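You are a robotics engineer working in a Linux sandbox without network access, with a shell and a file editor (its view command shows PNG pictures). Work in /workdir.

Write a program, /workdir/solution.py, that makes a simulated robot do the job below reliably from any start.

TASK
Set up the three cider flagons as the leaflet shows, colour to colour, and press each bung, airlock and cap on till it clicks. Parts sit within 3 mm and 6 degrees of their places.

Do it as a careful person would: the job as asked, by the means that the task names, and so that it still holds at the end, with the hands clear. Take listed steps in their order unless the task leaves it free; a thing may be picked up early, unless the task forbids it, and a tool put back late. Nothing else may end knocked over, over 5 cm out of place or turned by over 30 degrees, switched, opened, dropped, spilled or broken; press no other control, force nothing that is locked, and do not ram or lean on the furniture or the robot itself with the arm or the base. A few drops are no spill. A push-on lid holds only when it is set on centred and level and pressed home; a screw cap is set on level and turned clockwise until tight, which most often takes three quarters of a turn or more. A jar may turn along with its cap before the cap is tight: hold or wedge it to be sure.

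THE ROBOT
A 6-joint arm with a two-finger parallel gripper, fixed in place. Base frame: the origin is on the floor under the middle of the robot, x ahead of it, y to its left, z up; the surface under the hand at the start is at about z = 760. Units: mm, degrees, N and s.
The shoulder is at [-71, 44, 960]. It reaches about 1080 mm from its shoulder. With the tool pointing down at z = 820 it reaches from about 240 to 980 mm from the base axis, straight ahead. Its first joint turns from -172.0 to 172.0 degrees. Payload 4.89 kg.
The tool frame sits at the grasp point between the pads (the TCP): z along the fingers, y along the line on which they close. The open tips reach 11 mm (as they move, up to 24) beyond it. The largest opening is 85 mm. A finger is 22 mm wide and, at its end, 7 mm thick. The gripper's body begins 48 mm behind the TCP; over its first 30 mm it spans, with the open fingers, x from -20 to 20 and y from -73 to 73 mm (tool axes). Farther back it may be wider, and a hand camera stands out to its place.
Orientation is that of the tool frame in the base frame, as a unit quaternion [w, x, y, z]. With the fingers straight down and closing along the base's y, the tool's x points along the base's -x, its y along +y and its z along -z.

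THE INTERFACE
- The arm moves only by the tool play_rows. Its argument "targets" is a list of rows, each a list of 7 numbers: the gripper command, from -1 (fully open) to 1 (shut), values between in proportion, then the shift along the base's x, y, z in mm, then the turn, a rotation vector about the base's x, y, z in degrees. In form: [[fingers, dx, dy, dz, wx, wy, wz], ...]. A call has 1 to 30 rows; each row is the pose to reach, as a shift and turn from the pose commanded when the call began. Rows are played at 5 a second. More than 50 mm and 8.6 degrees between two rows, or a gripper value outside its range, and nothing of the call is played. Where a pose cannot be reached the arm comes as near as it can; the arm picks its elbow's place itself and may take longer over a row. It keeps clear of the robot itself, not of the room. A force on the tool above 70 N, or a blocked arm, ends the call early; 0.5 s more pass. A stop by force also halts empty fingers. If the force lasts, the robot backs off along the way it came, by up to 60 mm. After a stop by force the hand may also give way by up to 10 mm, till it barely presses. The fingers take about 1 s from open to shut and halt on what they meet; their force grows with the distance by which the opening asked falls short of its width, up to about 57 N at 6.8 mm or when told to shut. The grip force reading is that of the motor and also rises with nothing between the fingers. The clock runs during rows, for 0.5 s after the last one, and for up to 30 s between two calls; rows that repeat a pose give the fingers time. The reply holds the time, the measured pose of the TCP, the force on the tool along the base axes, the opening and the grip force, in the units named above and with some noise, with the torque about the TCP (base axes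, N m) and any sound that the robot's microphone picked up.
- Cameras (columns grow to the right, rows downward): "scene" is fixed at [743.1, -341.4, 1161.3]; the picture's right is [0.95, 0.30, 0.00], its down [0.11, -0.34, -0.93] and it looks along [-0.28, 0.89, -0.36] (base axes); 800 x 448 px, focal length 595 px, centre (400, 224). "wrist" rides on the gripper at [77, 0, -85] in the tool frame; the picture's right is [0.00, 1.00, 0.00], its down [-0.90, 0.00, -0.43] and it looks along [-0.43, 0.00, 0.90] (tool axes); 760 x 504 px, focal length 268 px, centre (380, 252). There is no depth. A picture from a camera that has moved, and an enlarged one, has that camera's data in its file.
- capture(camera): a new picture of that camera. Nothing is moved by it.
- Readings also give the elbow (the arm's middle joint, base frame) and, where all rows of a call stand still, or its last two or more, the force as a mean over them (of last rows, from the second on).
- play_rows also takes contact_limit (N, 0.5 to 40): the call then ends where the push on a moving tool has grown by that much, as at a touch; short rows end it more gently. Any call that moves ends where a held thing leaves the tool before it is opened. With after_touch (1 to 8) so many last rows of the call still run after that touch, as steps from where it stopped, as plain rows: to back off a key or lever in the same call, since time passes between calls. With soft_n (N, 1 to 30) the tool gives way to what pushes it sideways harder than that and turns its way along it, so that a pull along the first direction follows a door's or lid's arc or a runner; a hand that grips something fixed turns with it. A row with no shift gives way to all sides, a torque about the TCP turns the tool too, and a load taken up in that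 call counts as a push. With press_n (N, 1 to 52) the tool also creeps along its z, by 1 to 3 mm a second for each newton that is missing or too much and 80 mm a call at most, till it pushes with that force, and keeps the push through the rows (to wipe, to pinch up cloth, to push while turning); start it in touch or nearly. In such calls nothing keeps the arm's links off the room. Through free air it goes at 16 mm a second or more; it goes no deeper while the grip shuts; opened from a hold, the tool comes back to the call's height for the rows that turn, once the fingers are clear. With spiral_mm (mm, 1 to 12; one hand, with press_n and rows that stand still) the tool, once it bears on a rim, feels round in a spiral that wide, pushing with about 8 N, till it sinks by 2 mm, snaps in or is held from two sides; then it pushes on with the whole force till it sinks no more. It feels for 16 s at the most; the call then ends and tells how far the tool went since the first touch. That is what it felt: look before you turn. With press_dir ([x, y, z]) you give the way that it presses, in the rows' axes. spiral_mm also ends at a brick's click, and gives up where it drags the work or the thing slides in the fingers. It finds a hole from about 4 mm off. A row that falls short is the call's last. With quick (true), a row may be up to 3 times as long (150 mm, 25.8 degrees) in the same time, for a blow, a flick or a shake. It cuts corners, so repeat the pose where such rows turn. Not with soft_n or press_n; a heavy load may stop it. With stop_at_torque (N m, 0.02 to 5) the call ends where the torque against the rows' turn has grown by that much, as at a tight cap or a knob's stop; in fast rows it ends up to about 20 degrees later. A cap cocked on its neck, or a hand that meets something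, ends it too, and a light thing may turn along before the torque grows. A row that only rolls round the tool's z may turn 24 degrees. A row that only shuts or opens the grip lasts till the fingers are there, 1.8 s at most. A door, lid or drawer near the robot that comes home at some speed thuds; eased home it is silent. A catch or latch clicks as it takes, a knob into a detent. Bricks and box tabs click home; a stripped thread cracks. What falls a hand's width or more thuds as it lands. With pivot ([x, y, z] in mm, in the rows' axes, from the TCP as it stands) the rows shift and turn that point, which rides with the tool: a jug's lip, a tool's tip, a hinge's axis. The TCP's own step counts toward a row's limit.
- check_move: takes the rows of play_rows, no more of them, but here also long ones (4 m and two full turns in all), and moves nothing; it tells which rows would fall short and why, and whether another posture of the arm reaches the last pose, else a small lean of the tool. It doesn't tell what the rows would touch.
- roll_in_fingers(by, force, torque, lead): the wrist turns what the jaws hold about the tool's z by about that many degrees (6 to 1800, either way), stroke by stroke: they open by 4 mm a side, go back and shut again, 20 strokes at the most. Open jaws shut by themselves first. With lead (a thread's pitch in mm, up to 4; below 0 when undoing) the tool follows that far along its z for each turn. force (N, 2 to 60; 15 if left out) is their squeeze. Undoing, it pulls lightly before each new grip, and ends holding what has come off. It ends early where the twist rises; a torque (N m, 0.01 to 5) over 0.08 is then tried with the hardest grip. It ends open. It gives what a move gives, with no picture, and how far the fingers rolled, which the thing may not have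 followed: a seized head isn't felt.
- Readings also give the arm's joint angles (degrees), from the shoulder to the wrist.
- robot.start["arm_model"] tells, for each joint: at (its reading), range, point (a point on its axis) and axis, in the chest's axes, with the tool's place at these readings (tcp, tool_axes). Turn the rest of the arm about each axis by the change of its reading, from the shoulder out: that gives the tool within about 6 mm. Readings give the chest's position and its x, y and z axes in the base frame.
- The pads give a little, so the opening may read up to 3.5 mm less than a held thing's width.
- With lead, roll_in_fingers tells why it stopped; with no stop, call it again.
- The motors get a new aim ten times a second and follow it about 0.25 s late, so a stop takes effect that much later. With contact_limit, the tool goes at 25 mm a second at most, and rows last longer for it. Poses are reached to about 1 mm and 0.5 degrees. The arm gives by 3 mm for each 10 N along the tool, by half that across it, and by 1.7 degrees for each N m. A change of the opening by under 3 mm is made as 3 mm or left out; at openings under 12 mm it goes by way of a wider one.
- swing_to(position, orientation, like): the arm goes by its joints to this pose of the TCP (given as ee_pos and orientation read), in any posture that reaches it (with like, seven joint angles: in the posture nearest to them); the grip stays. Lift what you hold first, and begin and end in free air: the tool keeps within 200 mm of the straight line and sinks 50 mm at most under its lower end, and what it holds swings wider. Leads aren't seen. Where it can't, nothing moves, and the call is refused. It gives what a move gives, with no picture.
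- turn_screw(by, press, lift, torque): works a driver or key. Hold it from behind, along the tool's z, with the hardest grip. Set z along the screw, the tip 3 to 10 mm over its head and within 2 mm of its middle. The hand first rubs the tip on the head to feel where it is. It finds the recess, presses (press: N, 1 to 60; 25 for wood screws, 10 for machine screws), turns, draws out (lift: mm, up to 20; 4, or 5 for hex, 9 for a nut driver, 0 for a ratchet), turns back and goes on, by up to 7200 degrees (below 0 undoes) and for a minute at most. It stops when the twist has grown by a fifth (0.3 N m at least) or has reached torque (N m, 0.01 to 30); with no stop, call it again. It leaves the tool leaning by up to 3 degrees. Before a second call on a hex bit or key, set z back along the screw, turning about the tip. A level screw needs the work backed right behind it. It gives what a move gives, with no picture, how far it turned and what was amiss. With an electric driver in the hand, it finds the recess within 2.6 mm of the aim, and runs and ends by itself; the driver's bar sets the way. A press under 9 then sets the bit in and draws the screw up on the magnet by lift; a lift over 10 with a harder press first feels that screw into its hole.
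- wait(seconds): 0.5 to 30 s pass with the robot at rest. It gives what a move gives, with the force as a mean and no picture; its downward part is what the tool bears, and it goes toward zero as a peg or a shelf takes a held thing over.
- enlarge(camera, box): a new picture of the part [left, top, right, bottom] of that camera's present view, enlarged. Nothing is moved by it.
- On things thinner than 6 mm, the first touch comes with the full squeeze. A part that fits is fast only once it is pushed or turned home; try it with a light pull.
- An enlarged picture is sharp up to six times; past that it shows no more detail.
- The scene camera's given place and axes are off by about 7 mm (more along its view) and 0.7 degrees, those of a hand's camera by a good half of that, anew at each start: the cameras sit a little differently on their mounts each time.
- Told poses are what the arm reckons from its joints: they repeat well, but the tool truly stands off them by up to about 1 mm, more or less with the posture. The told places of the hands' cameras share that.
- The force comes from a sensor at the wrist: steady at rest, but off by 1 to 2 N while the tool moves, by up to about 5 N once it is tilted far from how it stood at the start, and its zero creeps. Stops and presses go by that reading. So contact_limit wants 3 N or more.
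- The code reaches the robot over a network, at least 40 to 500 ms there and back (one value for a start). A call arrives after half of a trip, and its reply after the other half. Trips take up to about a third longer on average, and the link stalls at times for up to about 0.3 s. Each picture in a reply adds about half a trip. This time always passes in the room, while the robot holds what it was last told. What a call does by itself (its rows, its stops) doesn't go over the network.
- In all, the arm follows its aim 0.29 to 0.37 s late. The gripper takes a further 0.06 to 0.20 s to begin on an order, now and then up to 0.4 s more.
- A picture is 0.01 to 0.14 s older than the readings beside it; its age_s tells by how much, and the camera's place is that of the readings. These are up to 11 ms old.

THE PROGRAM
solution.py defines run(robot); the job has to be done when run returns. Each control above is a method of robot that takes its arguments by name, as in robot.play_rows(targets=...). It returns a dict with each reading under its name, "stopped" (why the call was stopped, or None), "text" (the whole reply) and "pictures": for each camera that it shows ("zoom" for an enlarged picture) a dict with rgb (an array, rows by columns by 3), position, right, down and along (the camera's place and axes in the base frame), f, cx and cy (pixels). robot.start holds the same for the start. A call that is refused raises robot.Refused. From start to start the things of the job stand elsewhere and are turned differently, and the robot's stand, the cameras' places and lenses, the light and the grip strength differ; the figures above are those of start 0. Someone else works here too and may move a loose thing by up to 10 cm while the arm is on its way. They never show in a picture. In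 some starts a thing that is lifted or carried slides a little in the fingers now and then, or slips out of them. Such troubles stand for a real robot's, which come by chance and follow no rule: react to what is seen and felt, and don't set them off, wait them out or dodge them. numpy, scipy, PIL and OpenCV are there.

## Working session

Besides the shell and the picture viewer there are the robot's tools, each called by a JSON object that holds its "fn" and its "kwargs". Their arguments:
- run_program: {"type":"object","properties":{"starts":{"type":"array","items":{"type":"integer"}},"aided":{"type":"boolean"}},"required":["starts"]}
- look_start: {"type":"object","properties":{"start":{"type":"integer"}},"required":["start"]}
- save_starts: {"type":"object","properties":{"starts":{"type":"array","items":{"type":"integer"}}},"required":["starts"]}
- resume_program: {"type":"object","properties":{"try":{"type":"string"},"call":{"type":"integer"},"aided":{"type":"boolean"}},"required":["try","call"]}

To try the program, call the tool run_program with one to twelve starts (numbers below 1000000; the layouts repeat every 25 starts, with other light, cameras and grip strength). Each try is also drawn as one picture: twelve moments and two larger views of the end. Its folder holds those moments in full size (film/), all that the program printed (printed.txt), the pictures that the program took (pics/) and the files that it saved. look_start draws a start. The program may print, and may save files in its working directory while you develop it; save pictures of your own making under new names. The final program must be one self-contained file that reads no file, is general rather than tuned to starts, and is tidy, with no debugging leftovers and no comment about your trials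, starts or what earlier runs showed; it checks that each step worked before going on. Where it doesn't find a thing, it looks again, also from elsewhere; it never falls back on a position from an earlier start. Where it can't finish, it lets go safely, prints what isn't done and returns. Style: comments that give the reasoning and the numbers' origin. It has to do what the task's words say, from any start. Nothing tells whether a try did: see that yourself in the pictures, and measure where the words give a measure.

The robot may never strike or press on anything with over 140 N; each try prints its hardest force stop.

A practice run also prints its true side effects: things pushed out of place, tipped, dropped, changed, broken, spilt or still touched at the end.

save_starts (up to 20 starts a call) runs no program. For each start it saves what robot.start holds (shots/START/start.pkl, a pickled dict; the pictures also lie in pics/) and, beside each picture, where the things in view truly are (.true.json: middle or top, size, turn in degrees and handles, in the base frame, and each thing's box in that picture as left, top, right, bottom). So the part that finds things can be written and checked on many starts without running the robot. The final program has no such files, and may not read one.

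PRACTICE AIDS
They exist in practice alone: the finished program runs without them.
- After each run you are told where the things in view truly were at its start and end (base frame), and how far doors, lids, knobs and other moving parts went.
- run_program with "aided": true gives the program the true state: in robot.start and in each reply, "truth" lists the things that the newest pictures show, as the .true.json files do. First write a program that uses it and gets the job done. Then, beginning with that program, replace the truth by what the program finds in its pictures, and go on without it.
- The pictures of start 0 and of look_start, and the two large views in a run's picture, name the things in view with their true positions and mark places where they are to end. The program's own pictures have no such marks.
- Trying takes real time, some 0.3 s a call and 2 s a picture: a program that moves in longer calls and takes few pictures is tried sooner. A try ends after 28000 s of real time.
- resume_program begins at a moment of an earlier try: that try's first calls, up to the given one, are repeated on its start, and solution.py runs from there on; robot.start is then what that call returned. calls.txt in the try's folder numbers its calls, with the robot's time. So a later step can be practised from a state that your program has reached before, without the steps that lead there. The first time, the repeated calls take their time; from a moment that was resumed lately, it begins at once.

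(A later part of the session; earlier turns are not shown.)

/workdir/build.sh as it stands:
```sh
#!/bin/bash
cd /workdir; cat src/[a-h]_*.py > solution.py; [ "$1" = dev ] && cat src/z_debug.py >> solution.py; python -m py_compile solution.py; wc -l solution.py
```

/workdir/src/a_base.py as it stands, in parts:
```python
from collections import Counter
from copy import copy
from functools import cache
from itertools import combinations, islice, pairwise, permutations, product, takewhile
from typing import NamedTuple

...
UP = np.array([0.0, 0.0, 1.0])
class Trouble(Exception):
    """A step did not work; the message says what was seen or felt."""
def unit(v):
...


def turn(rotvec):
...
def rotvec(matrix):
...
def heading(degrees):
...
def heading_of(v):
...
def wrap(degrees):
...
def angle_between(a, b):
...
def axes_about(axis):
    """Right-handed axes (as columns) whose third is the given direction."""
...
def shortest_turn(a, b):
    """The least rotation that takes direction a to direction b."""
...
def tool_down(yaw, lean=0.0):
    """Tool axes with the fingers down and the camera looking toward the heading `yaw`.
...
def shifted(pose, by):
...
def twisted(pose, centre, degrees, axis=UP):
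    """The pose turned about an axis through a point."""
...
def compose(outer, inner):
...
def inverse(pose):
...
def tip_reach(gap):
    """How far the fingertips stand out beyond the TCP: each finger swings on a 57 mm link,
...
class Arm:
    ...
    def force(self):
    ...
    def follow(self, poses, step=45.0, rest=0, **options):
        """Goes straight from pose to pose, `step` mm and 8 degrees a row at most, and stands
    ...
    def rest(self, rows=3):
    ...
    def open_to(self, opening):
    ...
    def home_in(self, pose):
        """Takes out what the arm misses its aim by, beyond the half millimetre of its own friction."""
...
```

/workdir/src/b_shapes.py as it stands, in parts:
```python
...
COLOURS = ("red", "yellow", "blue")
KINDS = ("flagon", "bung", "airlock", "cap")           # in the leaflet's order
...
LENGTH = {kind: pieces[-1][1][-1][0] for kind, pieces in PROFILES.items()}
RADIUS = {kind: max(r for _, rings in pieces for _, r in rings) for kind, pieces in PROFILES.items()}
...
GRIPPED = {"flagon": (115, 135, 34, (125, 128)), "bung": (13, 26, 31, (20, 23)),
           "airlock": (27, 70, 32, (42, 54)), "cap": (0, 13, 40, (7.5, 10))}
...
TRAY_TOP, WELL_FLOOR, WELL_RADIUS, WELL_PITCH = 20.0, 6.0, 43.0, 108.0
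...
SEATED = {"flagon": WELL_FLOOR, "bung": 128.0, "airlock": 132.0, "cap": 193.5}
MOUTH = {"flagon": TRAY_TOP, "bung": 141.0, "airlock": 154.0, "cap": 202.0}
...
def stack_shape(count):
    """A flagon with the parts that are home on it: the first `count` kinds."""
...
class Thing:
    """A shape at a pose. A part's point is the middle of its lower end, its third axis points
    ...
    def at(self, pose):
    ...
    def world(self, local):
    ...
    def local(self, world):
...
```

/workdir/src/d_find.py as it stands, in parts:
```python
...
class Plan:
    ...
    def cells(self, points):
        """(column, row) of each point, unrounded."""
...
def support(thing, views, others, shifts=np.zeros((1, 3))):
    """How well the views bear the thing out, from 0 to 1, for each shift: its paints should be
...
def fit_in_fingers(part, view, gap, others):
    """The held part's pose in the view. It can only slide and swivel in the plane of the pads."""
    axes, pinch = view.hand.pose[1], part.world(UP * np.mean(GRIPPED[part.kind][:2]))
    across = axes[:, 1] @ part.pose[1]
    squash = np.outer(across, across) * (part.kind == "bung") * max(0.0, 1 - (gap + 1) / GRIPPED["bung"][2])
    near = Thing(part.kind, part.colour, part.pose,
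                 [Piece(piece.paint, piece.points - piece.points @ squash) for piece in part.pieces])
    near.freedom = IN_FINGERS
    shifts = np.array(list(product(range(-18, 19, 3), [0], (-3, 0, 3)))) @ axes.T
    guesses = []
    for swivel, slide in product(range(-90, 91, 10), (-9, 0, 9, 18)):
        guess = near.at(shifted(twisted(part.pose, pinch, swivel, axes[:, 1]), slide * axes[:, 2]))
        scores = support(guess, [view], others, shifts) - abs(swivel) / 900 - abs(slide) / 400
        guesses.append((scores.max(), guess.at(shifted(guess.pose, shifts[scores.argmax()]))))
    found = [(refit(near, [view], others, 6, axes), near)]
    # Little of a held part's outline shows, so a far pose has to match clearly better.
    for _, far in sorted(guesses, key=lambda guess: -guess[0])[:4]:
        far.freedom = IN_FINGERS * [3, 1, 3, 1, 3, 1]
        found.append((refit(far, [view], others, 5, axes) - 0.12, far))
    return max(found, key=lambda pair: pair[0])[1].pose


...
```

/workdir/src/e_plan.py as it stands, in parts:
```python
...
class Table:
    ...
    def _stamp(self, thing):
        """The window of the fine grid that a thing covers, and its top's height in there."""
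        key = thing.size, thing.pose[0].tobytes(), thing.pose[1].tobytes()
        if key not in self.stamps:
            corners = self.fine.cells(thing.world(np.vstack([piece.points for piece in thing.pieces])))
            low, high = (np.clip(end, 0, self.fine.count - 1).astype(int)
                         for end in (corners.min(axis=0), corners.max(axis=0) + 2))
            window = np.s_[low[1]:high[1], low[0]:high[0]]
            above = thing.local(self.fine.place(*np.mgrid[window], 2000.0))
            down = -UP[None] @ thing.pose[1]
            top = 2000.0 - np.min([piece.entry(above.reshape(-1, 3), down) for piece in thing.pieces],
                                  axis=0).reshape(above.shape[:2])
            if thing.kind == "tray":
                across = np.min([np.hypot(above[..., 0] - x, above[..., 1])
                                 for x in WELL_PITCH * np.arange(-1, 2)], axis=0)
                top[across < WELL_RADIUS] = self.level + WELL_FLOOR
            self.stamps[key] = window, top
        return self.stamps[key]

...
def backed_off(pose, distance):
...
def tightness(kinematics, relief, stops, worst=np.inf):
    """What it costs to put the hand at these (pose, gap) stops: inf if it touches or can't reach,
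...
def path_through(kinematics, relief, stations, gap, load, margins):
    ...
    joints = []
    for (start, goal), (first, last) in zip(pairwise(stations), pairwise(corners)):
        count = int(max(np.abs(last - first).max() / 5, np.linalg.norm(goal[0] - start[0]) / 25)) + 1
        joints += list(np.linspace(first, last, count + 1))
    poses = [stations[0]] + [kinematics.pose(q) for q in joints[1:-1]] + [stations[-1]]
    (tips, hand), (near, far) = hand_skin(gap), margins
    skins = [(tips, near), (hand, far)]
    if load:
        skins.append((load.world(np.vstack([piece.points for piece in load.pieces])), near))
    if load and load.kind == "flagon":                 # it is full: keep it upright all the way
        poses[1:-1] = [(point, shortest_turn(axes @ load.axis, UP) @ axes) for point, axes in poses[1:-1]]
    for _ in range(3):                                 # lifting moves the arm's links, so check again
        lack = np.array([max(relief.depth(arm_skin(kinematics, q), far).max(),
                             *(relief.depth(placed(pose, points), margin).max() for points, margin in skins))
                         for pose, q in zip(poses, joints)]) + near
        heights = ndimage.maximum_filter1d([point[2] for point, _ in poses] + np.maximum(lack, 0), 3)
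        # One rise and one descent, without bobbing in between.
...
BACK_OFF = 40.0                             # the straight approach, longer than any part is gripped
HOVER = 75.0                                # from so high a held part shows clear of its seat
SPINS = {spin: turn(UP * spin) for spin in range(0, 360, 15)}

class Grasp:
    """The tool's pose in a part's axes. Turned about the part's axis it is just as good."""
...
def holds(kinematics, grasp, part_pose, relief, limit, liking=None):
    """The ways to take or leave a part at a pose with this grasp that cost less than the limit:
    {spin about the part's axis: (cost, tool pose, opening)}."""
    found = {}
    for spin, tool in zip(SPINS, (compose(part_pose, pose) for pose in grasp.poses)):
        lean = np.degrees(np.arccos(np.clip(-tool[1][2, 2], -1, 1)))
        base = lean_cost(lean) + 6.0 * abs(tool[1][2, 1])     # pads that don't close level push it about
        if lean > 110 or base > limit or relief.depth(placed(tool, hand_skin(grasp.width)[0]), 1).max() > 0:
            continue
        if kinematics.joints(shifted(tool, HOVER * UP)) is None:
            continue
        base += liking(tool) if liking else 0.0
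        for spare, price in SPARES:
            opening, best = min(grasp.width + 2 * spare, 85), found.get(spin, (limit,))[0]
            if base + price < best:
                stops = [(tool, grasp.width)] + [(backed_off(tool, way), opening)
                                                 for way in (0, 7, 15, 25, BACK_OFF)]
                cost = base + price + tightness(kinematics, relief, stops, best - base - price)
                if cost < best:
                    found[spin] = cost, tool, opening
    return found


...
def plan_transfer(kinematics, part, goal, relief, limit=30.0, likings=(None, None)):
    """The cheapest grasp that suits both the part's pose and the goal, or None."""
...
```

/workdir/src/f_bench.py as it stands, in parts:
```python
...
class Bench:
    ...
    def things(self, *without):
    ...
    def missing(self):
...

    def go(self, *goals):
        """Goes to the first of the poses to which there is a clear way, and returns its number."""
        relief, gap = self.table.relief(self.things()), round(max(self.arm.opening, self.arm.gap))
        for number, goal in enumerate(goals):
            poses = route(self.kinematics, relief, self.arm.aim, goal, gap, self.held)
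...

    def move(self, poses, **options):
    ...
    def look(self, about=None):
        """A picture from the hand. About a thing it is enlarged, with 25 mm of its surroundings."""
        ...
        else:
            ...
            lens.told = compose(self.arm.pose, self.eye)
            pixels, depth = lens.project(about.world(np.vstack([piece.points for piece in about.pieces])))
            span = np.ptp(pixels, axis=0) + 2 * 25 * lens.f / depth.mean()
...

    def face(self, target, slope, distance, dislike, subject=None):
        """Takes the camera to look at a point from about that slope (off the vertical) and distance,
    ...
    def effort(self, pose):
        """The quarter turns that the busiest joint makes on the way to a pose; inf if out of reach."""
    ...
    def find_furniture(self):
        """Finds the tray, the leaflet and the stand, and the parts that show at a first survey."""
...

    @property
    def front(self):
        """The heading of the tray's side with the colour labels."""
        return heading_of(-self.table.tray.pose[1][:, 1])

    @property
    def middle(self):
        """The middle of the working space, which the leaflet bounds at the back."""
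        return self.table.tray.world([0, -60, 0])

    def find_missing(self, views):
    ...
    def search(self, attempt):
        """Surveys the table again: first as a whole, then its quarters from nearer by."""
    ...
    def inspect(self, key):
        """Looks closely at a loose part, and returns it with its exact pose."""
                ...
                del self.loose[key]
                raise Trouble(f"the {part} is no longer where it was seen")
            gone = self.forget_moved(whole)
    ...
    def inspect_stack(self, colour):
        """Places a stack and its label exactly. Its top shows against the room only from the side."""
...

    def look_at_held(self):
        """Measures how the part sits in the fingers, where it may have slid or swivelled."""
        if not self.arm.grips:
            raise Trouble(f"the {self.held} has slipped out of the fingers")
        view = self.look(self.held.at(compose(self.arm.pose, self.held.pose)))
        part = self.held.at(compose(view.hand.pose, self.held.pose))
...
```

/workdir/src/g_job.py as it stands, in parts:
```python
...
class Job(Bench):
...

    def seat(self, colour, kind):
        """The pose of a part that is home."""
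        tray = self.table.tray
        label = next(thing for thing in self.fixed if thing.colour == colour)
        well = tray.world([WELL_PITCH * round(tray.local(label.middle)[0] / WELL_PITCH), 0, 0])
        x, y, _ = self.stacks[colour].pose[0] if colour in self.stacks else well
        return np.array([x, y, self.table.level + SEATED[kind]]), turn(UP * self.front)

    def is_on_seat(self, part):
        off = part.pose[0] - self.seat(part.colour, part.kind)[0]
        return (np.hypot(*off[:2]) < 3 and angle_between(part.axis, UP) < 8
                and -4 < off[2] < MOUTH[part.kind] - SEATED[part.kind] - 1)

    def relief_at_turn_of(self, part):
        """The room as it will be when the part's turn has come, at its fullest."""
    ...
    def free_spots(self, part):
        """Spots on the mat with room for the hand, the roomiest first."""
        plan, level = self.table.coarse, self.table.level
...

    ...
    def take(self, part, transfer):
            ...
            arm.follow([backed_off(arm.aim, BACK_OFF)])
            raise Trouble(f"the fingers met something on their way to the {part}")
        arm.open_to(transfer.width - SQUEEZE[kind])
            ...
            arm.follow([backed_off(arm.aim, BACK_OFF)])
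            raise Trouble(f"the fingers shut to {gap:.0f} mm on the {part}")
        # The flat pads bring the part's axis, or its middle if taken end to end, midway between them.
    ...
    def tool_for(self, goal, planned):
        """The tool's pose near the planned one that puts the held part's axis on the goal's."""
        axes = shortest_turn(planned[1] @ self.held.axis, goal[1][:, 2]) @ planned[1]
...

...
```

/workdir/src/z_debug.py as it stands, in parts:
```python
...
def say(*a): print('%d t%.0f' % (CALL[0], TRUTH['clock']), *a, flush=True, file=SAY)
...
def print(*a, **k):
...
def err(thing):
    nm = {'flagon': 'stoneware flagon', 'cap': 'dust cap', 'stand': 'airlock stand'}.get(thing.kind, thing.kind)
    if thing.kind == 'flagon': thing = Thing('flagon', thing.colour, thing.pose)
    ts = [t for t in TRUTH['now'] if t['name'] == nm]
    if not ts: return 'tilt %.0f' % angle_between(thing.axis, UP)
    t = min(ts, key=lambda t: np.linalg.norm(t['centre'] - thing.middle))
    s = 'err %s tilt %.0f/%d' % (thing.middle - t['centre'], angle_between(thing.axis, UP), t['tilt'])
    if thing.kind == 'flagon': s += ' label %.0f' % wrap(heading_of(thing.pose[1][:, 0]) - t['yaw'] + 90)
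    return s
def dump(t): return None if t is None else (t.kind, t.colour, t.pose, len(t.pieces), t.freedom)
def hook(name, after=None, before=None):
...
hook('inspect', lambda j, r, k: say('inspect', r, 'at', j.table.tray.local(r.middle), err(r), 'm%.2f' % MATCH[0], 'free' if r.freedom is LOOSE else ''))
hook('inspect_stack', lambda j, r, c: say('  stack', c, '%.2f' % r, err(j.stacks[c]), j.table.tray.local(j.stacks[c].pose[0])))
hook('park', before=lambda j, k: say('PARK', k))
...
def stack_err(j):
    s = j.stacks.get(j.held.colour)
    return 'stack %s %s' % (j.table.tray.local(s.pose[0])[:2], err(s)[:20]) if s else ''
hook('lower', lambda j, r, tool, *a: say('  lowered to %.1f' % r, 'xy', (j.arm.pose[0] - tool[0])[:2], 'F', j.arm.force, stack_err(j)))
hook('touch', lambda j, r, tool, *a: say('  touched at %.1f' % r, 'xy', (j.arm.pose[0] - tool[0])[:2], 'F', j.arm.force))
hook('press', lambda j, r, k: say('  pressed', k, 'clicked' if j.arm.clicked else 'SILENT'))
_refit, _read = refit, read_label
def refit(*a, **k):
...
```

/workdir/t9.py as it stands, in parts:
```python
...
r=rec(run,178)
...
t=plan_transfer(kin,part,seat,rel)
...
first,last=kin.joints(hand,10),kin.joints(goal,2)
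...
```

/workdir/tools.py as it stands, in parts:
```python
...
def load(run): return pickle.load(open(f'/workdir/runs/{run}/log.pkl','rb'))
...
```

```bash
cd /workdir && cat > src/g_hand.py <<'E'


# ------------------------------------------------------------------------------------------
# Handling
# ------------------------------------------------------------------------------------------

# By how much the opening asked falls short of the width. 4 to 5 mm give about 25 N, which holds
# thin plastic without harm; rubber gives way and needs 12 mm for that. The full flagon gets all.
SQUEEZE = {"flagon": 12.0, "bung": 12.0, "airlock": 5.0, "cap": 4.5}
GIVE = 0.5               # mm by which the arm and the pads yield to each newton of push


def is_near(a, b):
    """Whether two tool poses are so alike that the room found for one does for the other."""
    return np.linalg.norm(a[0] - b[0]) < 5 and np.linalg.norm(rotvec(a[1] @ b[1].T)) < 8


def resting_poses(kind, spot, lying):
    if not lying:
        return [(spot, np.eye(3))]
    return [(spot + RADIUS[kind] * UP - LENGTH[kind] / 2 * axis, axes_about(axis))
            for axis in map(heading, range(0, 360, 45))]


class Handler(Bench):
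    """Taking, carrying, setting down and turning."""

    def close_on(self, part, tool, width, opening):
        """Goes the last straight stretch to a part and grips it; backs off if that fails."""
        arm = self.arm
        self.move([backed_off(tool, BACK_OFF)], rest=1)
        miss = backed_off(tool, BACK_OFF)[0] - arm.pose[0]
        stop = arm.follow([shifted(tool, miss)], step=4.0, contact_limit=5.0)
        if stop and np.linalg.norm(arm.pose[0] - tool[0]) > 2.5:
            self.release(opening)
            raise Trouble(f"the fingers met something on their way to the {part}")
        arm.open_to(width - SQUEEZE[part.kind])
        if not arm.grips or arm.gap > width + 3:
            gap = arm.gap
            self.release(opening)
            raise Trouble(f"the fingers shut to {gap:.0f} mm on the {part}")

    def release(self, opening):
        """Takes any push off, opens and backs off. A held part is noted where it is left."""
        arm = self.arm
        yielded = arm.pose[0][2] - arm.aim[0][2]
        if yielded > 1:
            arm.follow([shifted(arm.aim, yielded * UP)], step=2.0)
        if self.held:
            part, self.held = self.held.at(compose(arm.pose, self.held.pose)), None
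            self.loose[part.key] = part
        arm.open_to(opening)
        self.move([backed_off(arm.aim, BACK_OFF)], step=10.0)

    def take(self, part, transfer):
        arm = self.arm
        arm.open_to(transfer.take_opening)
        self.go(backed_off(transfer.take, BACK_OFF))
        empty = arm.force[2]
        # A last look, for the part may have been moved while the arm was on its way.
        view, others = self.look(part), self.things(part)
        seen = part.at(part.pose)
        seen.freedom = np.minimum(part.freedom, [2.0, 2.0, 0.5, 1.0, 1.0, 2.0])
        refit(seen, [view], others, 4)
        if support(seen, [view], others)[0] < 0.3 or np.linalg.norm(seen.middle - part.middle) > 3:
            raise Trouble(f"the {part} is no longer where it was seen")
        tool = compose(seen.pose, compose(inverse(part.pose), transfer.take))
        self.close_on(part, tool, transfer.width, transfer.take_opening)
        # The flat pads bring the part's axis midway between them, unless it is taken end to end.
        point, axes = compose(inverse(arm.pose), seen.pose)
        if abs(axes[1, 2]) < 0.5:
            squared = shortest_turn(axes[:, 2], unit(axes[:, 2] * [1, 0, 1])) @ axes
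            pinch = UP * np.mean(GRIPPED[part.kind][:2])
            point, axes = (point + axes @ pinch) * [1, 0, 1] - squared @ pinch, squared
        self.held = self.loose.pop(part.key).at((point, axes))
        self.move([shifted(arm.aim, 12 * UP)], step=4.0, rest=2)
        # A small part weighs next to nothing; one that brings 4 N along has a flagon hanging on it.
        if part.kind != "flagon" and empty - arm.force[2] > 4:
            self.move([shifted(arm.aim, -12 * UP)], step=4.0)
            self.release(transfer.take_opening)
            if self.proud(part) < 3:
                arm.clicks[part.colour] = KINDS.index(part.kind)
            raise Trouble(f"the {part} holds fast")
        self.move([shifted(arm.aim, (HOVER[part.kind] - 12) * UP)], step=15.0, rest=2)
        self.look_at_held()

    def tool_for(self, goal, planned):
        """The tool's pose near the planned one that puts the held part's axis on the goal's."""
        axes = shortest_turn(planned[1] @ self.held.axis, goal[1][:, 2]) @ planned[1]
        return goal[0] - axes @ self.held.pose[0], axes

    def ways_to_leave(self, goal, like):
        """The (cost, tool pose, opening) with which the part, as it is held, can be left at the goal.
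        They cost the more, the further the tool is turned from the pose `like`."""
        grasp = Grasp(inverse(self.held.pose), round(self.arm.gap), 0.0)
        ways = holds(self.kinematics, grasp, goal, self.table.relief(self.things()), 30.0)
        return [(cost + np.linalg.norm(rotvec(tool[1] @ like[1].T)) / 45, tool, opening)
                for cost, tool, opening in ways.values()]

    def carry(self, goal, planned, opening):
        """Takes the held part over the goal, and plans anew if it has slid in the fingers.
        Returns the tool's pose and the opening with which to leave it."""
        for _ in range(4):
            if not is_near(self.tool_for(goal, planned), planned):
                ways = self.ways_to_leave(goal, planned)
                if not ways:
                    break
                _, planned, opening = min(ways, key=itemgetter(0))
            self.go(shifted(self.tool_for(goal, planned), HOVER[self.held.kind] * UP))
            self.look_at_held()
            if is_near(self.tool_for(goal, planned), planned):
                return planned, opening
        raise Trouble(f"the {self.held} has slid too far in the fingers")

    def lower(self, tool, above, push):
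        """Takes the tool to so far above a pose and lets it sink from there."""
        over = shifted(tool, above * UP)
        self.move([shifted(tool, UP * max(above, self.arm.aim[0][2] - tool[0][2])), over], step=15.0, rest=2)
        self.arm.home_in(over)
        return self.sink(tool, push)

    def sink(self, tool, push):
        """Lowers the tool till it bears with that push, to 8 mm under a pose at the most.
        Returns how far above the pose it has come to rest."""
        arm = self.arm
        way = arm.aim[0][2] - tool[0][2] + 8 + GIVE * push
        arm.follow([shifted(arm.aim, -way * UP)], step=2.0, contact_limit=push)
        self.check_grip()
        return arm.pose[0][2] - tool[0][2]

    def twist(self, centre, degrees):
        """Turns the hand about the vertical through a point, gently: 15 degrees a second."""
        count = int(np.ceil(abs(degrees) / 3))
        self.move([twisted(self.arm.aim, centre, degrees * (i + 1) / count) for i in range(count)])

    def free_spots(self, part):
        """Spots on the mat with room for the hand, the roomiest first."""
        plan, level = self.table.coarse, self.table.level
        stacks = [Thing("flagon", colour, self.seat(colour, "flagon"), stack_shape(4)) for colour in COLOURS]
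        heights = self.table.relief(self.things(part) + stacks).grown[0][::plan.cell, ::plan.cell] - level
        low, tall = (plan.cell * ndimage.distance_transform_edt(heights < h) for h in (3, 60))
        points = plan.points(level)
        reach = np.hypot(*(points - self.kinematics.base)[..., :2].T).T
        # Far from low things and farther from tall ones, near the tray, and well within reach.
        worth = (np.minimum(low, 80) + 0.4 * np.minimum(tall, 170)
                 - 0.05 * np.linalg.norm(points - self.middle, axis=2)
                 - 0.3 * np.maximum(np.abs(reach - 600) - 180, 0))
        worth[low < part.size + 12] = -np.inf
        while worth.max() > -np.inf:
            spot = points[np.unravel_index(np.argmax(worth), worth.shape)]
            worth[np.linalg.norm(points - spot, axis=2) < 70] = -np.inf
            yield spot

    def lay_down(self, goal, planned, opening):
        planned, opening = self.carry(goal, planned, opening)
        self.lower(self.tool_for(goal, planned), 25.0, 4.0)
        self.release(opening)

    def put_aside(self):
        """Lays the held part on a free spot, upright or on its side, as far as it rests that way."""
        kind = self.held.kind
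        for spot in islice(self.free_spots(self.held), 4):
            ways = [(*way, goal) for lying in (False, True) if kind != ("flagon" if lying else "airlock")
                    for goal in resting_poses(kind, spot, lying)
                    for way in self.ways_to_leave(goal, self.arm.aim)]
            if ways:
                _, tool, opening, goal = min(ways, key=itemgetter(0))
                return self.lay_down(goal, tool, opening)

    def put_down(self):
        """Sets the held part down just as it is held, on a free spot if the arm gets to one."""
        with suppress(Trouble):
            self.go(*((spot + 170 * UP, self.arm.aim[1]) for spot in islice(self.free_spots(self.held), 6)))
        self.sink((UP * self.table.level, None), 4.0)
        self.release(self.arm.gap + 12)

    def free_hand(self):
        for way in (self.put_aside, self.put_down):
            if self.held and self.arm.grips:
                with suppress(Trouble):
                    way()
        self.held = None

    def hand_at(self, part, height, gap, aside, sweep=0.0):
        """The handiest tool pose with the fingertips at a height along a part that is on its seat, and
        with room to turn about it by `sweep` degrees. Far out the hand has to lean; then the
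        tips' lower edge is at that height, and the axis passes `aside` mm from their middle."""
        point = self.seat(*part.key)[0] + height * UP
        relief = self.table.relief(self.things(part, self.stacks[part.colour]))
        gaps = gap + 16, round(self.arm.opening)
        found = [(np.inf, None)]
        for lean, yaw in product((0, 15, -15, 30, -30), range(0, 360, 15)):
            axes = tool_down(yaw, lean)
            tool = (point + (11 - aside) * abs(axes[2, 0]) * UP
                    - axes @ [-aside * np.sign(lean), 0, tip_reach(gap)], axes)
            stops = [(shifted(twisted(tool, point, angle), above * UP), opening)
                     for angle in np.linspace(0, sweep, 7) for above, opening in zip((0, 50), gaps)]
            joints = [self.kinematics.joints(pose) for pose, _ in stops]
            # The last joint can't go all the way round.
            if all(q is not None for q in joints) and np.ptp([q[5] for q in joints]) < 180:
                cost = abs(lean) / 7.5 + self.effort(tool) / 2
                if cost < min(found, key=itemgetter(0))[0]:
                    found.append((cost + tightness(self.kinematics, relief, stops), tool))
        tool = min(found, key=itemgetter(0))[1]
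        if tool is None:
            raise Trouble(f"the hand has no room at the {part}")
        return tool

    @contextmanager
    def gripping(self, part, sweep):
        """Holds a part that is on its seat, with room to turn it by `sweep` degrees."""
        low, _, width, _ = GRIPPED[part.kind]
        tool = self.hand_at(part, low + 2.5, width, 5, sweep)
        self.go(backed_off(tool, BACK_OFF))
        self.arm.open_to(width + 16)
        self.close_on(part, tool, width, width + 16)
        try:
            yield
        finally:
            self.release(width + 16)
E
git mv -k src/g_job.py src/h_job.py 2>/dev/null || mv src/g_job.py src/h_job.py
cat > src/h_job.py <<'E'


# ------------------------------------------------------------------------------------------
# The job
# ------------------------------------------------------------------------------------------

# A part that has found its way in rests under 3 mm above its seat; on the rim it is 8 mm or more.
SUNK = 5.0
# Only a bung may meet its catch well before that, 7 to 8.5 mm up; its chamfer is 2 mm higher.
CAUGHT = {"flagon": SUNK, "bung": 10.3, "airlock": SUNK, "cap": SUNK}
SET_IN_PUSH = 6.0            # less than makes a part creep between the pads, which takes 10 N
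HARDEST_PRESS = 55.0         # push fits take up to 45 N; the robot stops by itself at 70
# Where to feel for the way in, one try after the other: the chamfers catch about 1.5 mm.
FEELERS = [np.zeros(3)] * 2 + [1.8 * heading(a) for a in (0, 180, 90, 270)]
# Shut fingertips press on the middle; for the airlock's open cup they part, to bear on its rim.
PRESS_GAP = {"bung": 0, "airlock": 22, "cap": 0}
TRIES = 8                    # for each part
CHECKS = 5                   # looks at a stack, each of which may lead to turning it


class Job(Handler):
    def __init__(self, robot):
        super().__init__(robot)
        self.tries, self.searches, self.parked = Counter(), Counter(), Counter()
        self.silent = Counter()      # (colour, kind): presses without a click since it was set in
        self.checks = Counter()      # colour: the looks that its stack still has coming
        self.handy = {}              # (colour, kind): where a part was when it was found easy to fit

    # -- choosing the next step

    def work(self):
        self.find_furniture()
        self.go_on()
        self.checks = Counter(dict.fromkeys(self.stacks, 1))       # a last round of all three
        self.go_on()

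    def go_on(self):
        while True:
            try:
                if not self.next_step():
                    return
            except Trouble as trouble:
                print(f"Trying again: {trouble}")
                self.free_hand()

    def next_step(self):
        """Does what is most pressing. Returns False when nothing is left that can be done."""
        for colour in self.stacks:
            if self.checks[colour]:
                self.checks[colour] -= 1
                self.check_stack(colour)
                return True
        # A set goes no further than its first part that has been given up.
        wanted = [key for colour in COLOURS for key in takewhile(
            lambda key: self.tries[key] < TRIES,
            [(colour, kind) for kind in KINDS if (colour, kind) not in self.home])]
        if not wanted:
            return False
        due = min(wanted, key=lambda key: (KINDS.index(key[1]), self.tries[key] // 3))
        # A part that is not due yet may come to light as the table empties, or be in the way.
        lost = [key for key in wanted if key not in self.loose
                and (key == due or self.searches[key] < 2 + self.tries[due])]
        if lost:
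            self.tries[due] += due in lost
            self.look_for(lost, due)
        elif awkward := [key for key in wanted if key in self.loose and self.is_awkward(key)]:
            key = min(awkward, key=lambda key: self.parked[key])
            self.parked[key] += 1
            self.park(key)
        else:
            self.tries[due] += 1
            self.set_up(due)
        return True

    def look_for(self, lost, due):
        self.searches.update(lost)
        self.search(max(self.searches[key] for key in lost) - 1)
        self.searches = Counter({key: self.searches[key] for key in self.missing()})
        colour, kind = due
        if due in self.missing() and kind != "flagon":
            # The survey covers only the table, and a part that slipped may have fallen into its seat.
            self.loose[due] = Thing(kind, colour, self.seat(*due))
            self.inspect(due)

    def is_on_seat(self, part):
        return -4 < self.proud(part) < CAUGHT[part.kind]

    def relief_at_turn_of(self, part):
        """The room as it will be when the part's turn has come, at its fullest."""
        rank = KINDS.index(part.kind)
        stacks = [Thing("flagon", colour, self.seat(colour, "flagon"), stack_shape(count))
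                  for colour in COLOURS if (count := rank + (colour != part.colour))]
        later = [other for other in self.loose.values()
                 if other is not part and KINDS.index(other.kind) >= rank]
        return self.table.relief(self.fixed + stacks + later)

    def plan_seating(self, part, relief, limit=30.0):
        def before_leaflet(tool):                      # its drawings have the parts' own colours
            return 0.7 * max(0.0, tool[1][:, 0] @ heading(self.front))
        return plan_transfer(self.kinematics, part, self.seat(*part.key), relief, limit,
                             (None, before_leaflet))

    # -- laying awkward parts aside

    def is_awkward(self, key):
        """Whether a small part lies in a flagon's way, or will be hard to fit from where it lies."""
        part = self.loose[key]
        if (part.kind == "flagon" or self.parked[key] >= 5 or self.is_on_seat(part)
                or np.linalg.norm(self.handy.get(key, np.inf) - part.middle) < 5):
            return False
        wells = [self.seat(colour, "flagon")[0] for colour in COLOURS if colour not in self.stacks]
        if any(np.hypot(*(part.corners - well)[:, :2].T).min() < WELL_RADIUS + 7 for well in wells):
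            return True
        # A grasp that costs under 11 has 2 mm or more to spare all round.
        if not self.plan_seating(part, self.relief_at_turn_of(part), 30.0 if self.parked[key] else 11.0):
            return True
        self.handy[key] = part.middle
        return False

    def plan_parking(self, part):
        """A pose on the mat from which the part is easy to fit, and the transfer to it, or None."""
        # Airlocks only rest safely on their side, and a part on its head takes two quarter turns.
        lying = part.kind == "airlock" or angle_between(part.axis, UP) > 125
        relief, later = self.table.relief(self.things(part)), self.relief_at_turn_of(part)
        best, least = None, 45.0
        for spot in islice(self.free_spots(part), 4):
            for goal in resting_poses(part.kind, spot, lying):
                onward = self.plan_seating(part.at(goal), later, min(least, 16.0))
                there = onward and plan_transfer(self.kinematics, part, goal, relief,
                                                 min(least - onward.cost - 0.5, 30.0))
                if there:
                    best, least = (goal, there), there.cost + onward.cost
            if best:
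                break
        return best

    def park(self, key):
        """Lays a part on a free spot; where the fingers have no room for that, its nearest neighbour."""
        part = self.inspect(key)
        plan = self.plan_parking(part)
        if not plan:
            near = {other: np.linalg.norm(self.loose[other].middle - part.middle) - self.loose[other].size
                    for other in self.loose if other != key}
            for other in sorted((other for other in near if near[other] < 100), key=near.get):
                if self.plan_parking(self.loose[other]):
                    part = self.inspect(other)
                    plan = self.plan_parking(part)
                    break
        if not plan:
            raise Trouble(f"there is no room to take hold of the {part}")
        goal, transfer = plan
        self.arm.busy_with = part.colour
        self.take(part, transfer)
        self.lay_down(goal, transfer.leave, transfer.leave_opening)

    # -- fitting

    def has_clicked(self, part):
        return self.arm.clicks[part.colour] >= KINDS.index(part.kind)

    def set_up(self, key):
        colour, kind = key
        self.arm.busy_with = colour
        part = self.inspect(key)
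        if not self.is_on_seat(part) or (self.silent[key] >= 2 and not self.has_clicked(part)):
            self.silent[key] = 0
            self.set_in(part)
            part = self.loose[key]
        if kind == "flagon":
            pose = self.seat(*key)[0], turn(UP * heading_of(part.pose[1][:, 0]))
        else:
            pose = self.stacks[colour].pose
            self.silent[key] += 1
            self.press(part)
            if kind == "bung":
                self.turn_home(part)
            if not self.has_clicked(part):
                raise Trouble(f"the {part} has not clicked")
        del self.loose[key]
        self.home.add(key)
        self.stacks[colour] = Thing("flagon", colour, pose, stack_shape(KINDS.index(kind) + 1))
        self.checks[colour] = CHECKS

    def set_in(self, part):
        """Takes a part, feels for the way into its seat, and leaves it there."""
        transfer = self.plan_seating(part, self.table.relief(self.things(part)))
        if not transfer:
            self.handy.pop(part.key, None)
            raise Trouble(f"no grasp brings the {part} to its place")
        self.take(part, transfer)
        arm, planned, opening = self.arm, transfer.leave, transfer.leave_opening
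        for feeler in FEELERS:
            planned, opening = self.carry(self.seat(*part.key), planned, opening)
            if part.colour in self.stacks:
                # Seen from the same spot as the held part, the arm's own error drops out.
                stack = self.stacks[part.colour]
                stack.freedom = np.array([1.0, 1.0, 0.0, 0.0, 0.0, 0.0])
                held = self.held.at(compose(arm.pose, self.held.pose))
                fit([stack], [self.look(stack)], [held, *self.things(stack)], reaches=(2, 1.5))
            seat = shifted(self.seat(*part.key), feeler)
            tool = self.tool_for(seat, planned)
            proud = self.lower(tool, MOUTH[part.kind] - SEATED[part.kind] + 6, SET_IN_PUSH)
            for _ in range(3):
                if proud > SUNK:                       # rocking under a push frees a part on a chamfer
                    self.move([twisted(shifted(arm.aim, -3 * UP), seat[0], a) for a in (0, -6, 0, 6, 0, 0)])
                    proud = self.sink(tool, SET_IN_PUSH)
            if -6 < proud < CAUGHT[part.kind]:
                if proud > SUNK:                       # left alone so high up, it would tip
                    self.push(part, tool, 35.0)
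                return self.release(opening)
            self.move([shifted(tool, HOVER[part.kind] * UP)], step=15.0, rest=2)
            if proud <= -6:
                self.checks[part.colour] = CHECKS
                raise Trouble(f"the {part} met nothing at its place")
        raise Trouble(f"the {part} does not find its way in")

    def push(self, part, tool, hardest):
        """Pushes on, by 5 N a step, till the part clicks, the push has grown by `hardest`,
        or the tool is 5 mm under the pose that it has when the part is home."""
        arm = self.arm
        limit = arm.force[2] + hardest
        while not self.has_clicked(part) and arm.force[2] < limit and arm.pose[0][2] > tool[0][2] - 5:
            if arm.follow([shifted(arm.aim, -5 * GIVE * UP)], step=1.25, rest=1):
                return

    def press(self, part):
        """Presses a part that is on its seat straight down with the fingertips; in the grip it would
        slide. A light touch before and after tells how high it stands."""
        gap, above = PRESS_GAP[part.kind], CAUGHT[part.kind] + 10
        tool = self.hand_at(part, LENGTH[part.kind], gap, 11)
        self.go(shifted(tool, above * UP))
        self.arm.open_to(gap)
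        proud = self.lower(tool, above, 4.0)
        at_bottom = part.kind == "bung" and proud < 2.5
        if -4 < proud < CAUGHT[part.kind] + 3 and not at_bottom and not self.has_clicked(part):
            self.push(part, tool, HARDEST_PRESS - 4.0)
            proud = self.lower(tool, 8.0 + max(proud, 0.0), 4.0)
        self.move([shifted(tool, (above + 15) * UP)], step=8.0)
        if proud <= -4:
            del self.loose[part.key]
            raise Trouble(f"the {part} is not on its flagon")
        if proud > 3.5:
            raise Trouble(f"the {part} stands {proud:.0f} mm above its place")

    def turn_home(self, bung):
        """A bung's catch takes only within 18 degrees of each quarter turn, which doesn't show; in
        between, it sinks in without a click. So it is pressed down with a twist till it clicks,
        on to the end of the catch's play (8 degrees past the middle), and back to the middle."""
        centre, since_click = self.seat(*bung.key)[0], 0
        with self.gripping(bung, -96):
            # 8 N also keep the flagon from turning along.
            self.move([shifted(self.arm.aim, -8 * GIVE * UP)], step=1.0)
            for _ in range(32):
                self.twist(centre, -3)
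                since_click = (since_click + 3) * self.has_clicked(bung)
                if since_click > 18 + 8:
                    return self.twist(centre, 8 + 2)   # 2 degrees are the grip's own spring
        raise Trouble(f"the {bung} has not clicked")

    def astray(self, colour):
        """By how much a stack's label is turned from the front."""
        return wrap(heading_of(self.stacks[colour].pose[1][:, 0]) - self.front)

    def check_stack(self, colour):
        """Looks at a stack, and turns it by its neck if the label has strayed."""
        stack = self.inspect_stack(colour)
        # Of the 6 degrees allowed, more than half are left for error. Under an airlock the neck is
        # out of reach, but the straight presses from then on don't turn it.
        if abs(self.astray(colour)) <= 2.5 or (colour, "airlock") in self.home or not self.checks[colour]:
            self.checks[colour] = 0
            return
        angle = np.clip(-self.astray(colour), -90, 90)
        with self.gripping(stack, angle):
            self.twist(stack.pose[0], angle)
        stack.pose = twisted(stack.pose, stack.pose[0], angle)

    def withdraw(self):
        """Takes the empty hand high over the table, clear of everything."""
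        self.free_hand()
        if self.fixed:
            with suppress(Trouble):
                self.face(self.middle, 15, 480, lambda side: 0.0)

    def report(self):
        undone = [f"the {colour} {kind} is not in place" for kind in KINDS for colour in COLOURS
                  if (colour, kind) not in self.home]
        undone += [f"the {colour} flagon's label is {abs(self.astray(colour)):.0f} degrees off"
                   for colour in self.stacks if abs(self.astray(colour)) > 6]
        print(f"Not done: {'; '.join(undone)}." if undone else "All three flagons are set up.")


def run(robot):
    job = Job(robot)
    try:
        job.work()
    except (Trouble, robot.Refused) as trouble:
        print(f"Stopped: {trouble}")
    job.withdraw()
    job.report()
E
python - <<'E'
import re
def sub(f,a,b,n=1):
    s=open(f).read(); assert s.count(a)>=1,(f,a); 
    if n==1: assert s.count(a)==1,(f,a,s.count(a))
    open(f,'w').write(s.replace(a,b))
sub('src/a_base.py','from collections import Counter\n','from collections import Counter\nfrom contextlib import contextmanager, suppress\n')
sub('src/a_base.py','from typing import','from operator import itemgetter\nfrom typing import')
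sub('src/b_shapes.py','''    @property
    def axis(self):''','''    @property
    def key(self):
        return self.colour, self.kind

    @property
    def corners(self):
        return self.world(np.vstack([piece.points for piece in self.pieces]))

    @property
    def axis(self):''')
sub('src/e_plan.py','self.fine.cells(thing.world(np.vstack([piece.points for piece in thing.pieces])))','self.fine.cells(thing.corners)')
sub('src/e_plan.py','load.world(np.vstack([piece.points for piece in load.pieces]))','load.corners')
sub('src/f_bench.py','about.world(np.vstack([piece.points for piece in about.pieces]))','about.corners')
sub('src/e_plan.py','''HOVER = 75.0                                # from so high a held part shows clear of its seat
''','''# From so high a held part shows clear of its seat; the full flagon just has to clear the tray.
HOVER = {"flagon": 40.0, "bung": 75.0, "airlock": 75.0, "cap": 75.0}
''')
sub('src/e_plan.py','shifted(tool, HOVER * UP)','shifted(tool, max(HOVER.values()) * UP)')
sub('src/f_bench.py','''    def go(self, *goals):''','''    def seat(self, colour, kind):
        """The pose of a part that is home."""
        tray = self.table.tray
        label = next(thing for thing in self.fixed if thing.colour == colour)
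        well = tray.world([WELL_PITCH * round(tray.local(label.middle)[0] / WELL_PITCH), 0, 0])
        x, y, _ = self.stacks[colour].pose[0] if colour in self.stacks else well
        return np.array([x, y, self.table.level + SEATED[kind]]), turn(UP * self.front)

    def proud(self, part):
        """How far a part stands above its seat; inf if it isn't over it and upright."""
        x, y, z = part.pose[0] - self.seat(*part.key)[0]
        return z if np.hypot(x, y) < 3 and angle_between(part.axis, UP) < 8 else np.inf

    def go(self, *goals):''')
sub('src/f_bench.py','''    def look_at_held(self):
        """Measures how the part sits in the fingers, where it may have slid or swivelled."""
        if not self.arm.grips:
            raise Trouble(f"the {self.held} has slipped out of the fingers")
''','''    def check_grip(self):
        if self.held and not self.arm.grips:
            raise Trouble(f"the {self.held} has slipped out of the fingers")

    def look_at_held(self):
        """Measures how the part sits in the fingers, where it may have slid or swivelled."""
        self.check_grip()
''')
sub('src/d_find.py','axes) - 0.12, far))','axes) - 0.2, far))')
sub('src/z_debug.py','''hook('inspect_stack', lambda j, r, c: say('  stack', c, '%.2f' % r, err(j.stacks[c]), j.table.tray.local(j.stacks[c].pose[0])))''',
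'''hook('inspect_stack', lambda j, r, c: say('  stack', c, 'astray %.1f' % j.astray(c), err(r), j.table.tray.local(r.pose[0])))''')
sub('src/z_debug.py','''    s = j.stacks.get(j.held.colour)''','''    s = j.held and j.stacks.get(j.held.colour)''')
sub('src/z_debug.py','''hook('lower', lambda''','''hook('sink', lambda''')
sub('src/z_debug.py','''hook('touch', lambda j, r, tool, *a: say('  touched at %.1f' % r, 'xy', (j.arm.pose[0] - tool[0])[:2], 'F', j.arm.force))
hook('press', lambda j, r, k: say('  pressed', k, 'clicked' if j.arm.clicked else 'SILENT'))''',
'''hook('hand_at', lambda j, r, p, h, *a: say('  hand at', p, h, 'lean %.0f' % angle_between(r[1][:, 2], -UP)))
hook('press', lambda j, r, p: say('  pressed', p, 'clicked' if j.has_clicked(p) else 'SILENT'))
hook('turn_home', lambda j, r, p: say('  turned home', p))
hook('put_aside', before=lambda j: say('PUT ASIDE', j.held))
hook('put_down', before=lambda j: say('PUT DOWN', j.held))
hook('ways_to_leave', lambda j, r, *a: r and say('  replanned', len(r), '%.1f' % min(w[0] for w in r)))''')
sub('src/z_debug.py','''    if thing.kind == 'flagon': s += ' label %.0f' % wrap(heading_of(thing.pose[1][:, 0]) - t['yaw'] + 90)
''','''    if thing.kind == 'flagon':
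        s += ' label %.0f' % wrap(heading_of(thing.pose[1][:, 0]) - t['yaw'] + 90)
        s += ''.join(' bungrel %.0f' % ((b['yaw'] - t['yaw'] + 45) % 90 - 45) for b in TRUTH['now'] if b['name'] == 'bung' and np.hypot(*np.subtract(b['centre'], t['centre'])[:2]) < 5)
''')
E
./build.sh dev; cat t9.py; cat dev.py | head -60
```

```text
2177 solution.py
from dev import *
run='015_start6'
r=rec(run,178)
st=pickle.load(open('shots/6/start.pkl','rb')); kin=Kinematics(st)
tray=r.things[0]; table=Table(tray)
rel=table.relief(r.things,clutter=False)
hand=r.e['hand']; held=r.held
print(hand[0],kin.joints(hand,10),kin.limits.T)
front=heading_of(-tray.pose[1][:,1])
lab=next(t for t in r.things if t.kind=='label' and t.colour=='yellow')
well=tray.world([WELL_PITCH*round(tray.local(lab.middle)[0]/WELL_PITCH),0,0])
seat=(np.array([*well[:2],table.level+6]),turn(UP*front))
part=held.at(compose(shifted(hand,-HOVER*UP),held.pose))
t=plan_transfer(kin,part,seat,rel)
print(t.cost,kin.joints(t.take),kin.joints(t.leave), t.leave[0])
goal=shifted(t.leave,HOVER*UP)
print(route(kin,rel,hand,goal,34,held) is None)
first,last=kin.joints(hand,10),kin.joints(goal,2)
for q in np.linspace(first,last,12):
    p=kin.pose(q); p2=(p[0],shortest_turn(p[1]@held.axis,UP)@p[1])
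    print(q,p[0],angle_between(p[1]@held.axis,UP).round(),kin.joints(p2,8), kin.joints(shifted(p2,200*UP),8) is not None)
import glob,time,pickle,sys
for f in sorted(glob.glob('/workdir/src/[a-h]_*.py')): exec(compile(open(f).read(),f,'exec'))
from tools import mont,sv,load
np.set_printoptions(precision=2,suppress=True,linewidth=220)
def mkview(p,cam):
    return View(p,cam,Thing('hand',None,(p['tcp'],p['R']),hand_shape(round(min(p['gap'],85)))) if p['cam']!='scene' else None)
def survey(i):
    log,truth=sv(i); cam=Camera(); ps=[p for p in log if p['cam']=='wrist']
    cam.learn_mat([p['rgb'] for p in ps]); return [mkview(p,cam) for p in ps],truth,log
def draw(view,things,zoom=1,others=None):
    im=cv2.resize(view.rgb,None,fx=zoom,fy=zoom,interpolation=cv2.INTER_CUBIC)
    for t in things:
        for paint,P,uv,n,s in outline(view,t,[o for o in (others or things) if o is not t]):
            for u in uv: cv2.circle(im,(int(u[0]*zoom*16-8),int(u[1]*zoom*16-8)),16,(255,255,255) if paint!='white' else (255,0,255),-1,cv2.LINE_AA,4)
    return im
def paints(view):
    o=np.zeros(view.rgb.shape,np.float32)
    for k,c in dict(mat=(0,70,0),wood=(110,70,30),white=(170,170,170),red=(255,0,0),yellow=(255,255,0),blue=(0,80,255)).items():
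        m=view.map(k)[...,None]; o=o*(1-m)+m*c
    return np.uint8(o*(.4+.6*view.map('clear')[...,None])+40*(1-view.map('clear')[...,None]))
DEBUG=[0]
def tmatch(thing,truth):
    nm={'flagon':'stoneware flagon','cap':'dust cap','stand':'airlock stand'}.get(thing.kind,thing.kind)
    ts=[t for t in truth if t['name']==nm]
    if not ts: return None,np.full(3,np.nan)
    t=min(ts,key=lambda t:np.linalg.norm(t['centre']-thing.middle)); return t,thing.middle-t['centre']
def found(i):
    vs,truth,log=survey(i); m,ts=pickle.load(open('/workdir/found.pkl','rb'))[i]; vs[0].camera.mount[:]=m
    return vs,truth,[Thing(*t) for t in ts]
def crop(view,thing,things,half=45,zoom=4,paint=False):
    uv=view.project(thing.middle)[0]; u,v=np.int32(uv)
    im=draw(view,[thing],zoom,things) if not paint else cv2.resize(paints(view),None,fx=zoom,fy=zoom,interpolation=cv2.INTER_CUBIC)
    return cv2.warpAffine(im,np.float32([[1,0,(half-u)*zoom],[0,1,(half-v)*zoom]]),(2*half*zoom,2*half*zoom))
from PIL import Image
def undump(d):
    if d is None: return None
    k,c,pose,n,fr=d; t=Thing(k,c,pose,stack_shape({5:2,8:3,9:4}[n]) if k=='flagon' and n>3 else None); t.freedom=fr; return t
class Rec:
    def __init__(s,run,e):
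        s.e=e; s.call=e['call']; cam=Camera(); cam.mount=e['mount'].copy(); cam.mat=e['mat']
        rgb=np.array(Image.open(sorted([f for f in glob.glob(f'/workdir/runs/{run}/pics/*.png') if '/000_' not in f],key=lambda f:int(f.split('/')[-1].split('_')[0]))[e['n']-len(logs_[run])]).convert('RGB'))
        s.view=View(dict(rgb=rgb,position=e['told'][0],right=e['told'][1][:,0],down=e['told'][1][:,1],along=e['told'][1][:,2],f=e['f'],cx=e['centre'][0],cy=e['centre'][1]),cam,Thing('hand',None,e['hand'],hand_shape(round(min(e['gap'],85)))))
        s.things=[undump(d) for d in e['things']]; s.about=undump(e['about']); s.held=undump(e['held']); s.truth=e['truth']
        s.others=[t for t in s.things if not(s.about and t.kind==s.about.kind and t.colour==s.about.colour)]
logs_={}
def rec(run,call):
    if run not in logs_: logs_[run]=[dict(e,n=n) for n,e in enumerate(load(run))]
    return Rec(run,[e for e in logs_[run] if e['call']>=call][0])
def show(run,calls,cols=3,size=.6,path='v/a.png'):
    ims=[]
    for c in calls:
        r=rec(run,c); im=draw(r.view,[r.about] if r.about else r.things,1,r.others if r.about else None)
        cv2.putText(im,str(r.call),(5,25),0,.8,(255,255,255),2); ims.append(im)
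    mont(ims,path,cols,size)
```

```bash
cd /workdir && cat > ed.py <<'E'
def sub(f,a,b,n=1):
    f='/workdir/src/'+f; s=open(f).read(); assert s.count(a)>=1,(f,a)
    if n==1: assert s.count(a)==1,(f,a,s.count(a))
    open(f,'w').write(s.replace(a,b))
E
python - <<'E'
from ed import sub
sub('g_hand.py','''            self.loose[part.key] = part
''','''            self.loose[part.key], part.freedom = part, LOOSE
''')
sub('g_hand.py','''        grasp = Grasp(inverse(self.held.pose), round(self.arm.gap), 0.0)
        ways = holds(self.kinematics, grasp, goal, self.table.relief(self.things()), 30.0)
''','''        width = max(round(self.arm.gap), GRIPPED[self.held.kind][2])       # rubber springs back
        ways = holds(self.kinematics, Grasp(inverse(self.held.pose), width, 0.0), goal,
                     self.table.relief(self.things()), 30.0)
''')
sub('g_hand.py','''        return self.sink(tool, push)

    def sink(self, tool, push):
        """Lowers the tool till it bears with that push, to 8 mm under a pose at the most.
        Returns how far above the pose it has come to rest."""
        arm = self.arm
        way = arm.aim[0][2] - tool[0][2] + 8 + GIVE * push
''','''        return self.sink(tool[0][2], push)

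    def sink(self, height, push):
        """Lowers the tool till it bears with that push, to 8 mm under a height at the most.
        Returns how far above that height it has come to rest."""
        arm = self.arm
        way = arm.aim[0][2] - height + 8 + GIVE * push
''')
sub('g_hand.py','''        return arm.pose[0][2] - tool[0][2]
''','''        return arm.pose[0][2] - height
''')
sub('g_hand.py','self.sink((UP * self.table.level, None), 4.0)','self.sink(self.table.level, 4.0)')
sub('h_job.py','self.sink(tool, SET_IN_PUSH)','self.sink(tool[0][2], SET_IN_PUSH)')
sub('z_debug.py','''hook('sink', lambda j, r, tool, *a: say('  lowered to %.1f' % r, 'xy', (j.arm.pose[0] - tool[0])[:2], 'F', j.arm.force, stack_err(j)))''',
'''hook('sink', lambda j, r, *a: say('  sunk to %.1f' % r, 'F', j.arm.force, 'gap', j.arm.gap, stack_err(j)))''')
E
./build.sh dev; sed -i 's/-HOVER\*UP/-75*UP/; s/,HOVER\*UP/,40*UP/' t9.py; time python t9.py 2>&1 | head -5
```

```text
2178 solution.py
[636.62 811.   956.58] [ 48.28  67.34  23.54 120.15  95.82  10.26] [[-166.  -91.   12.  -62.   18. -171.]
 [ 166.  108.  160.  269.  162.  171.]]
3.3731475976899192 [ 48.32  69.39  30.5  129.26  95.96  10.46] [ 37.3   58.73  38.61  78.05 113.42 131.39] [652.16 498.33 887.77]
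False
[ 48.28  67.34  23.54 120.15  95.82  10.26] [636.63 811.   956.56] 0.0 [ 48.29  67.26  23.74 120.36  95.84  10.25] False
real	0m1.528s
user	0m1.700s
sys	0m0.129s
```

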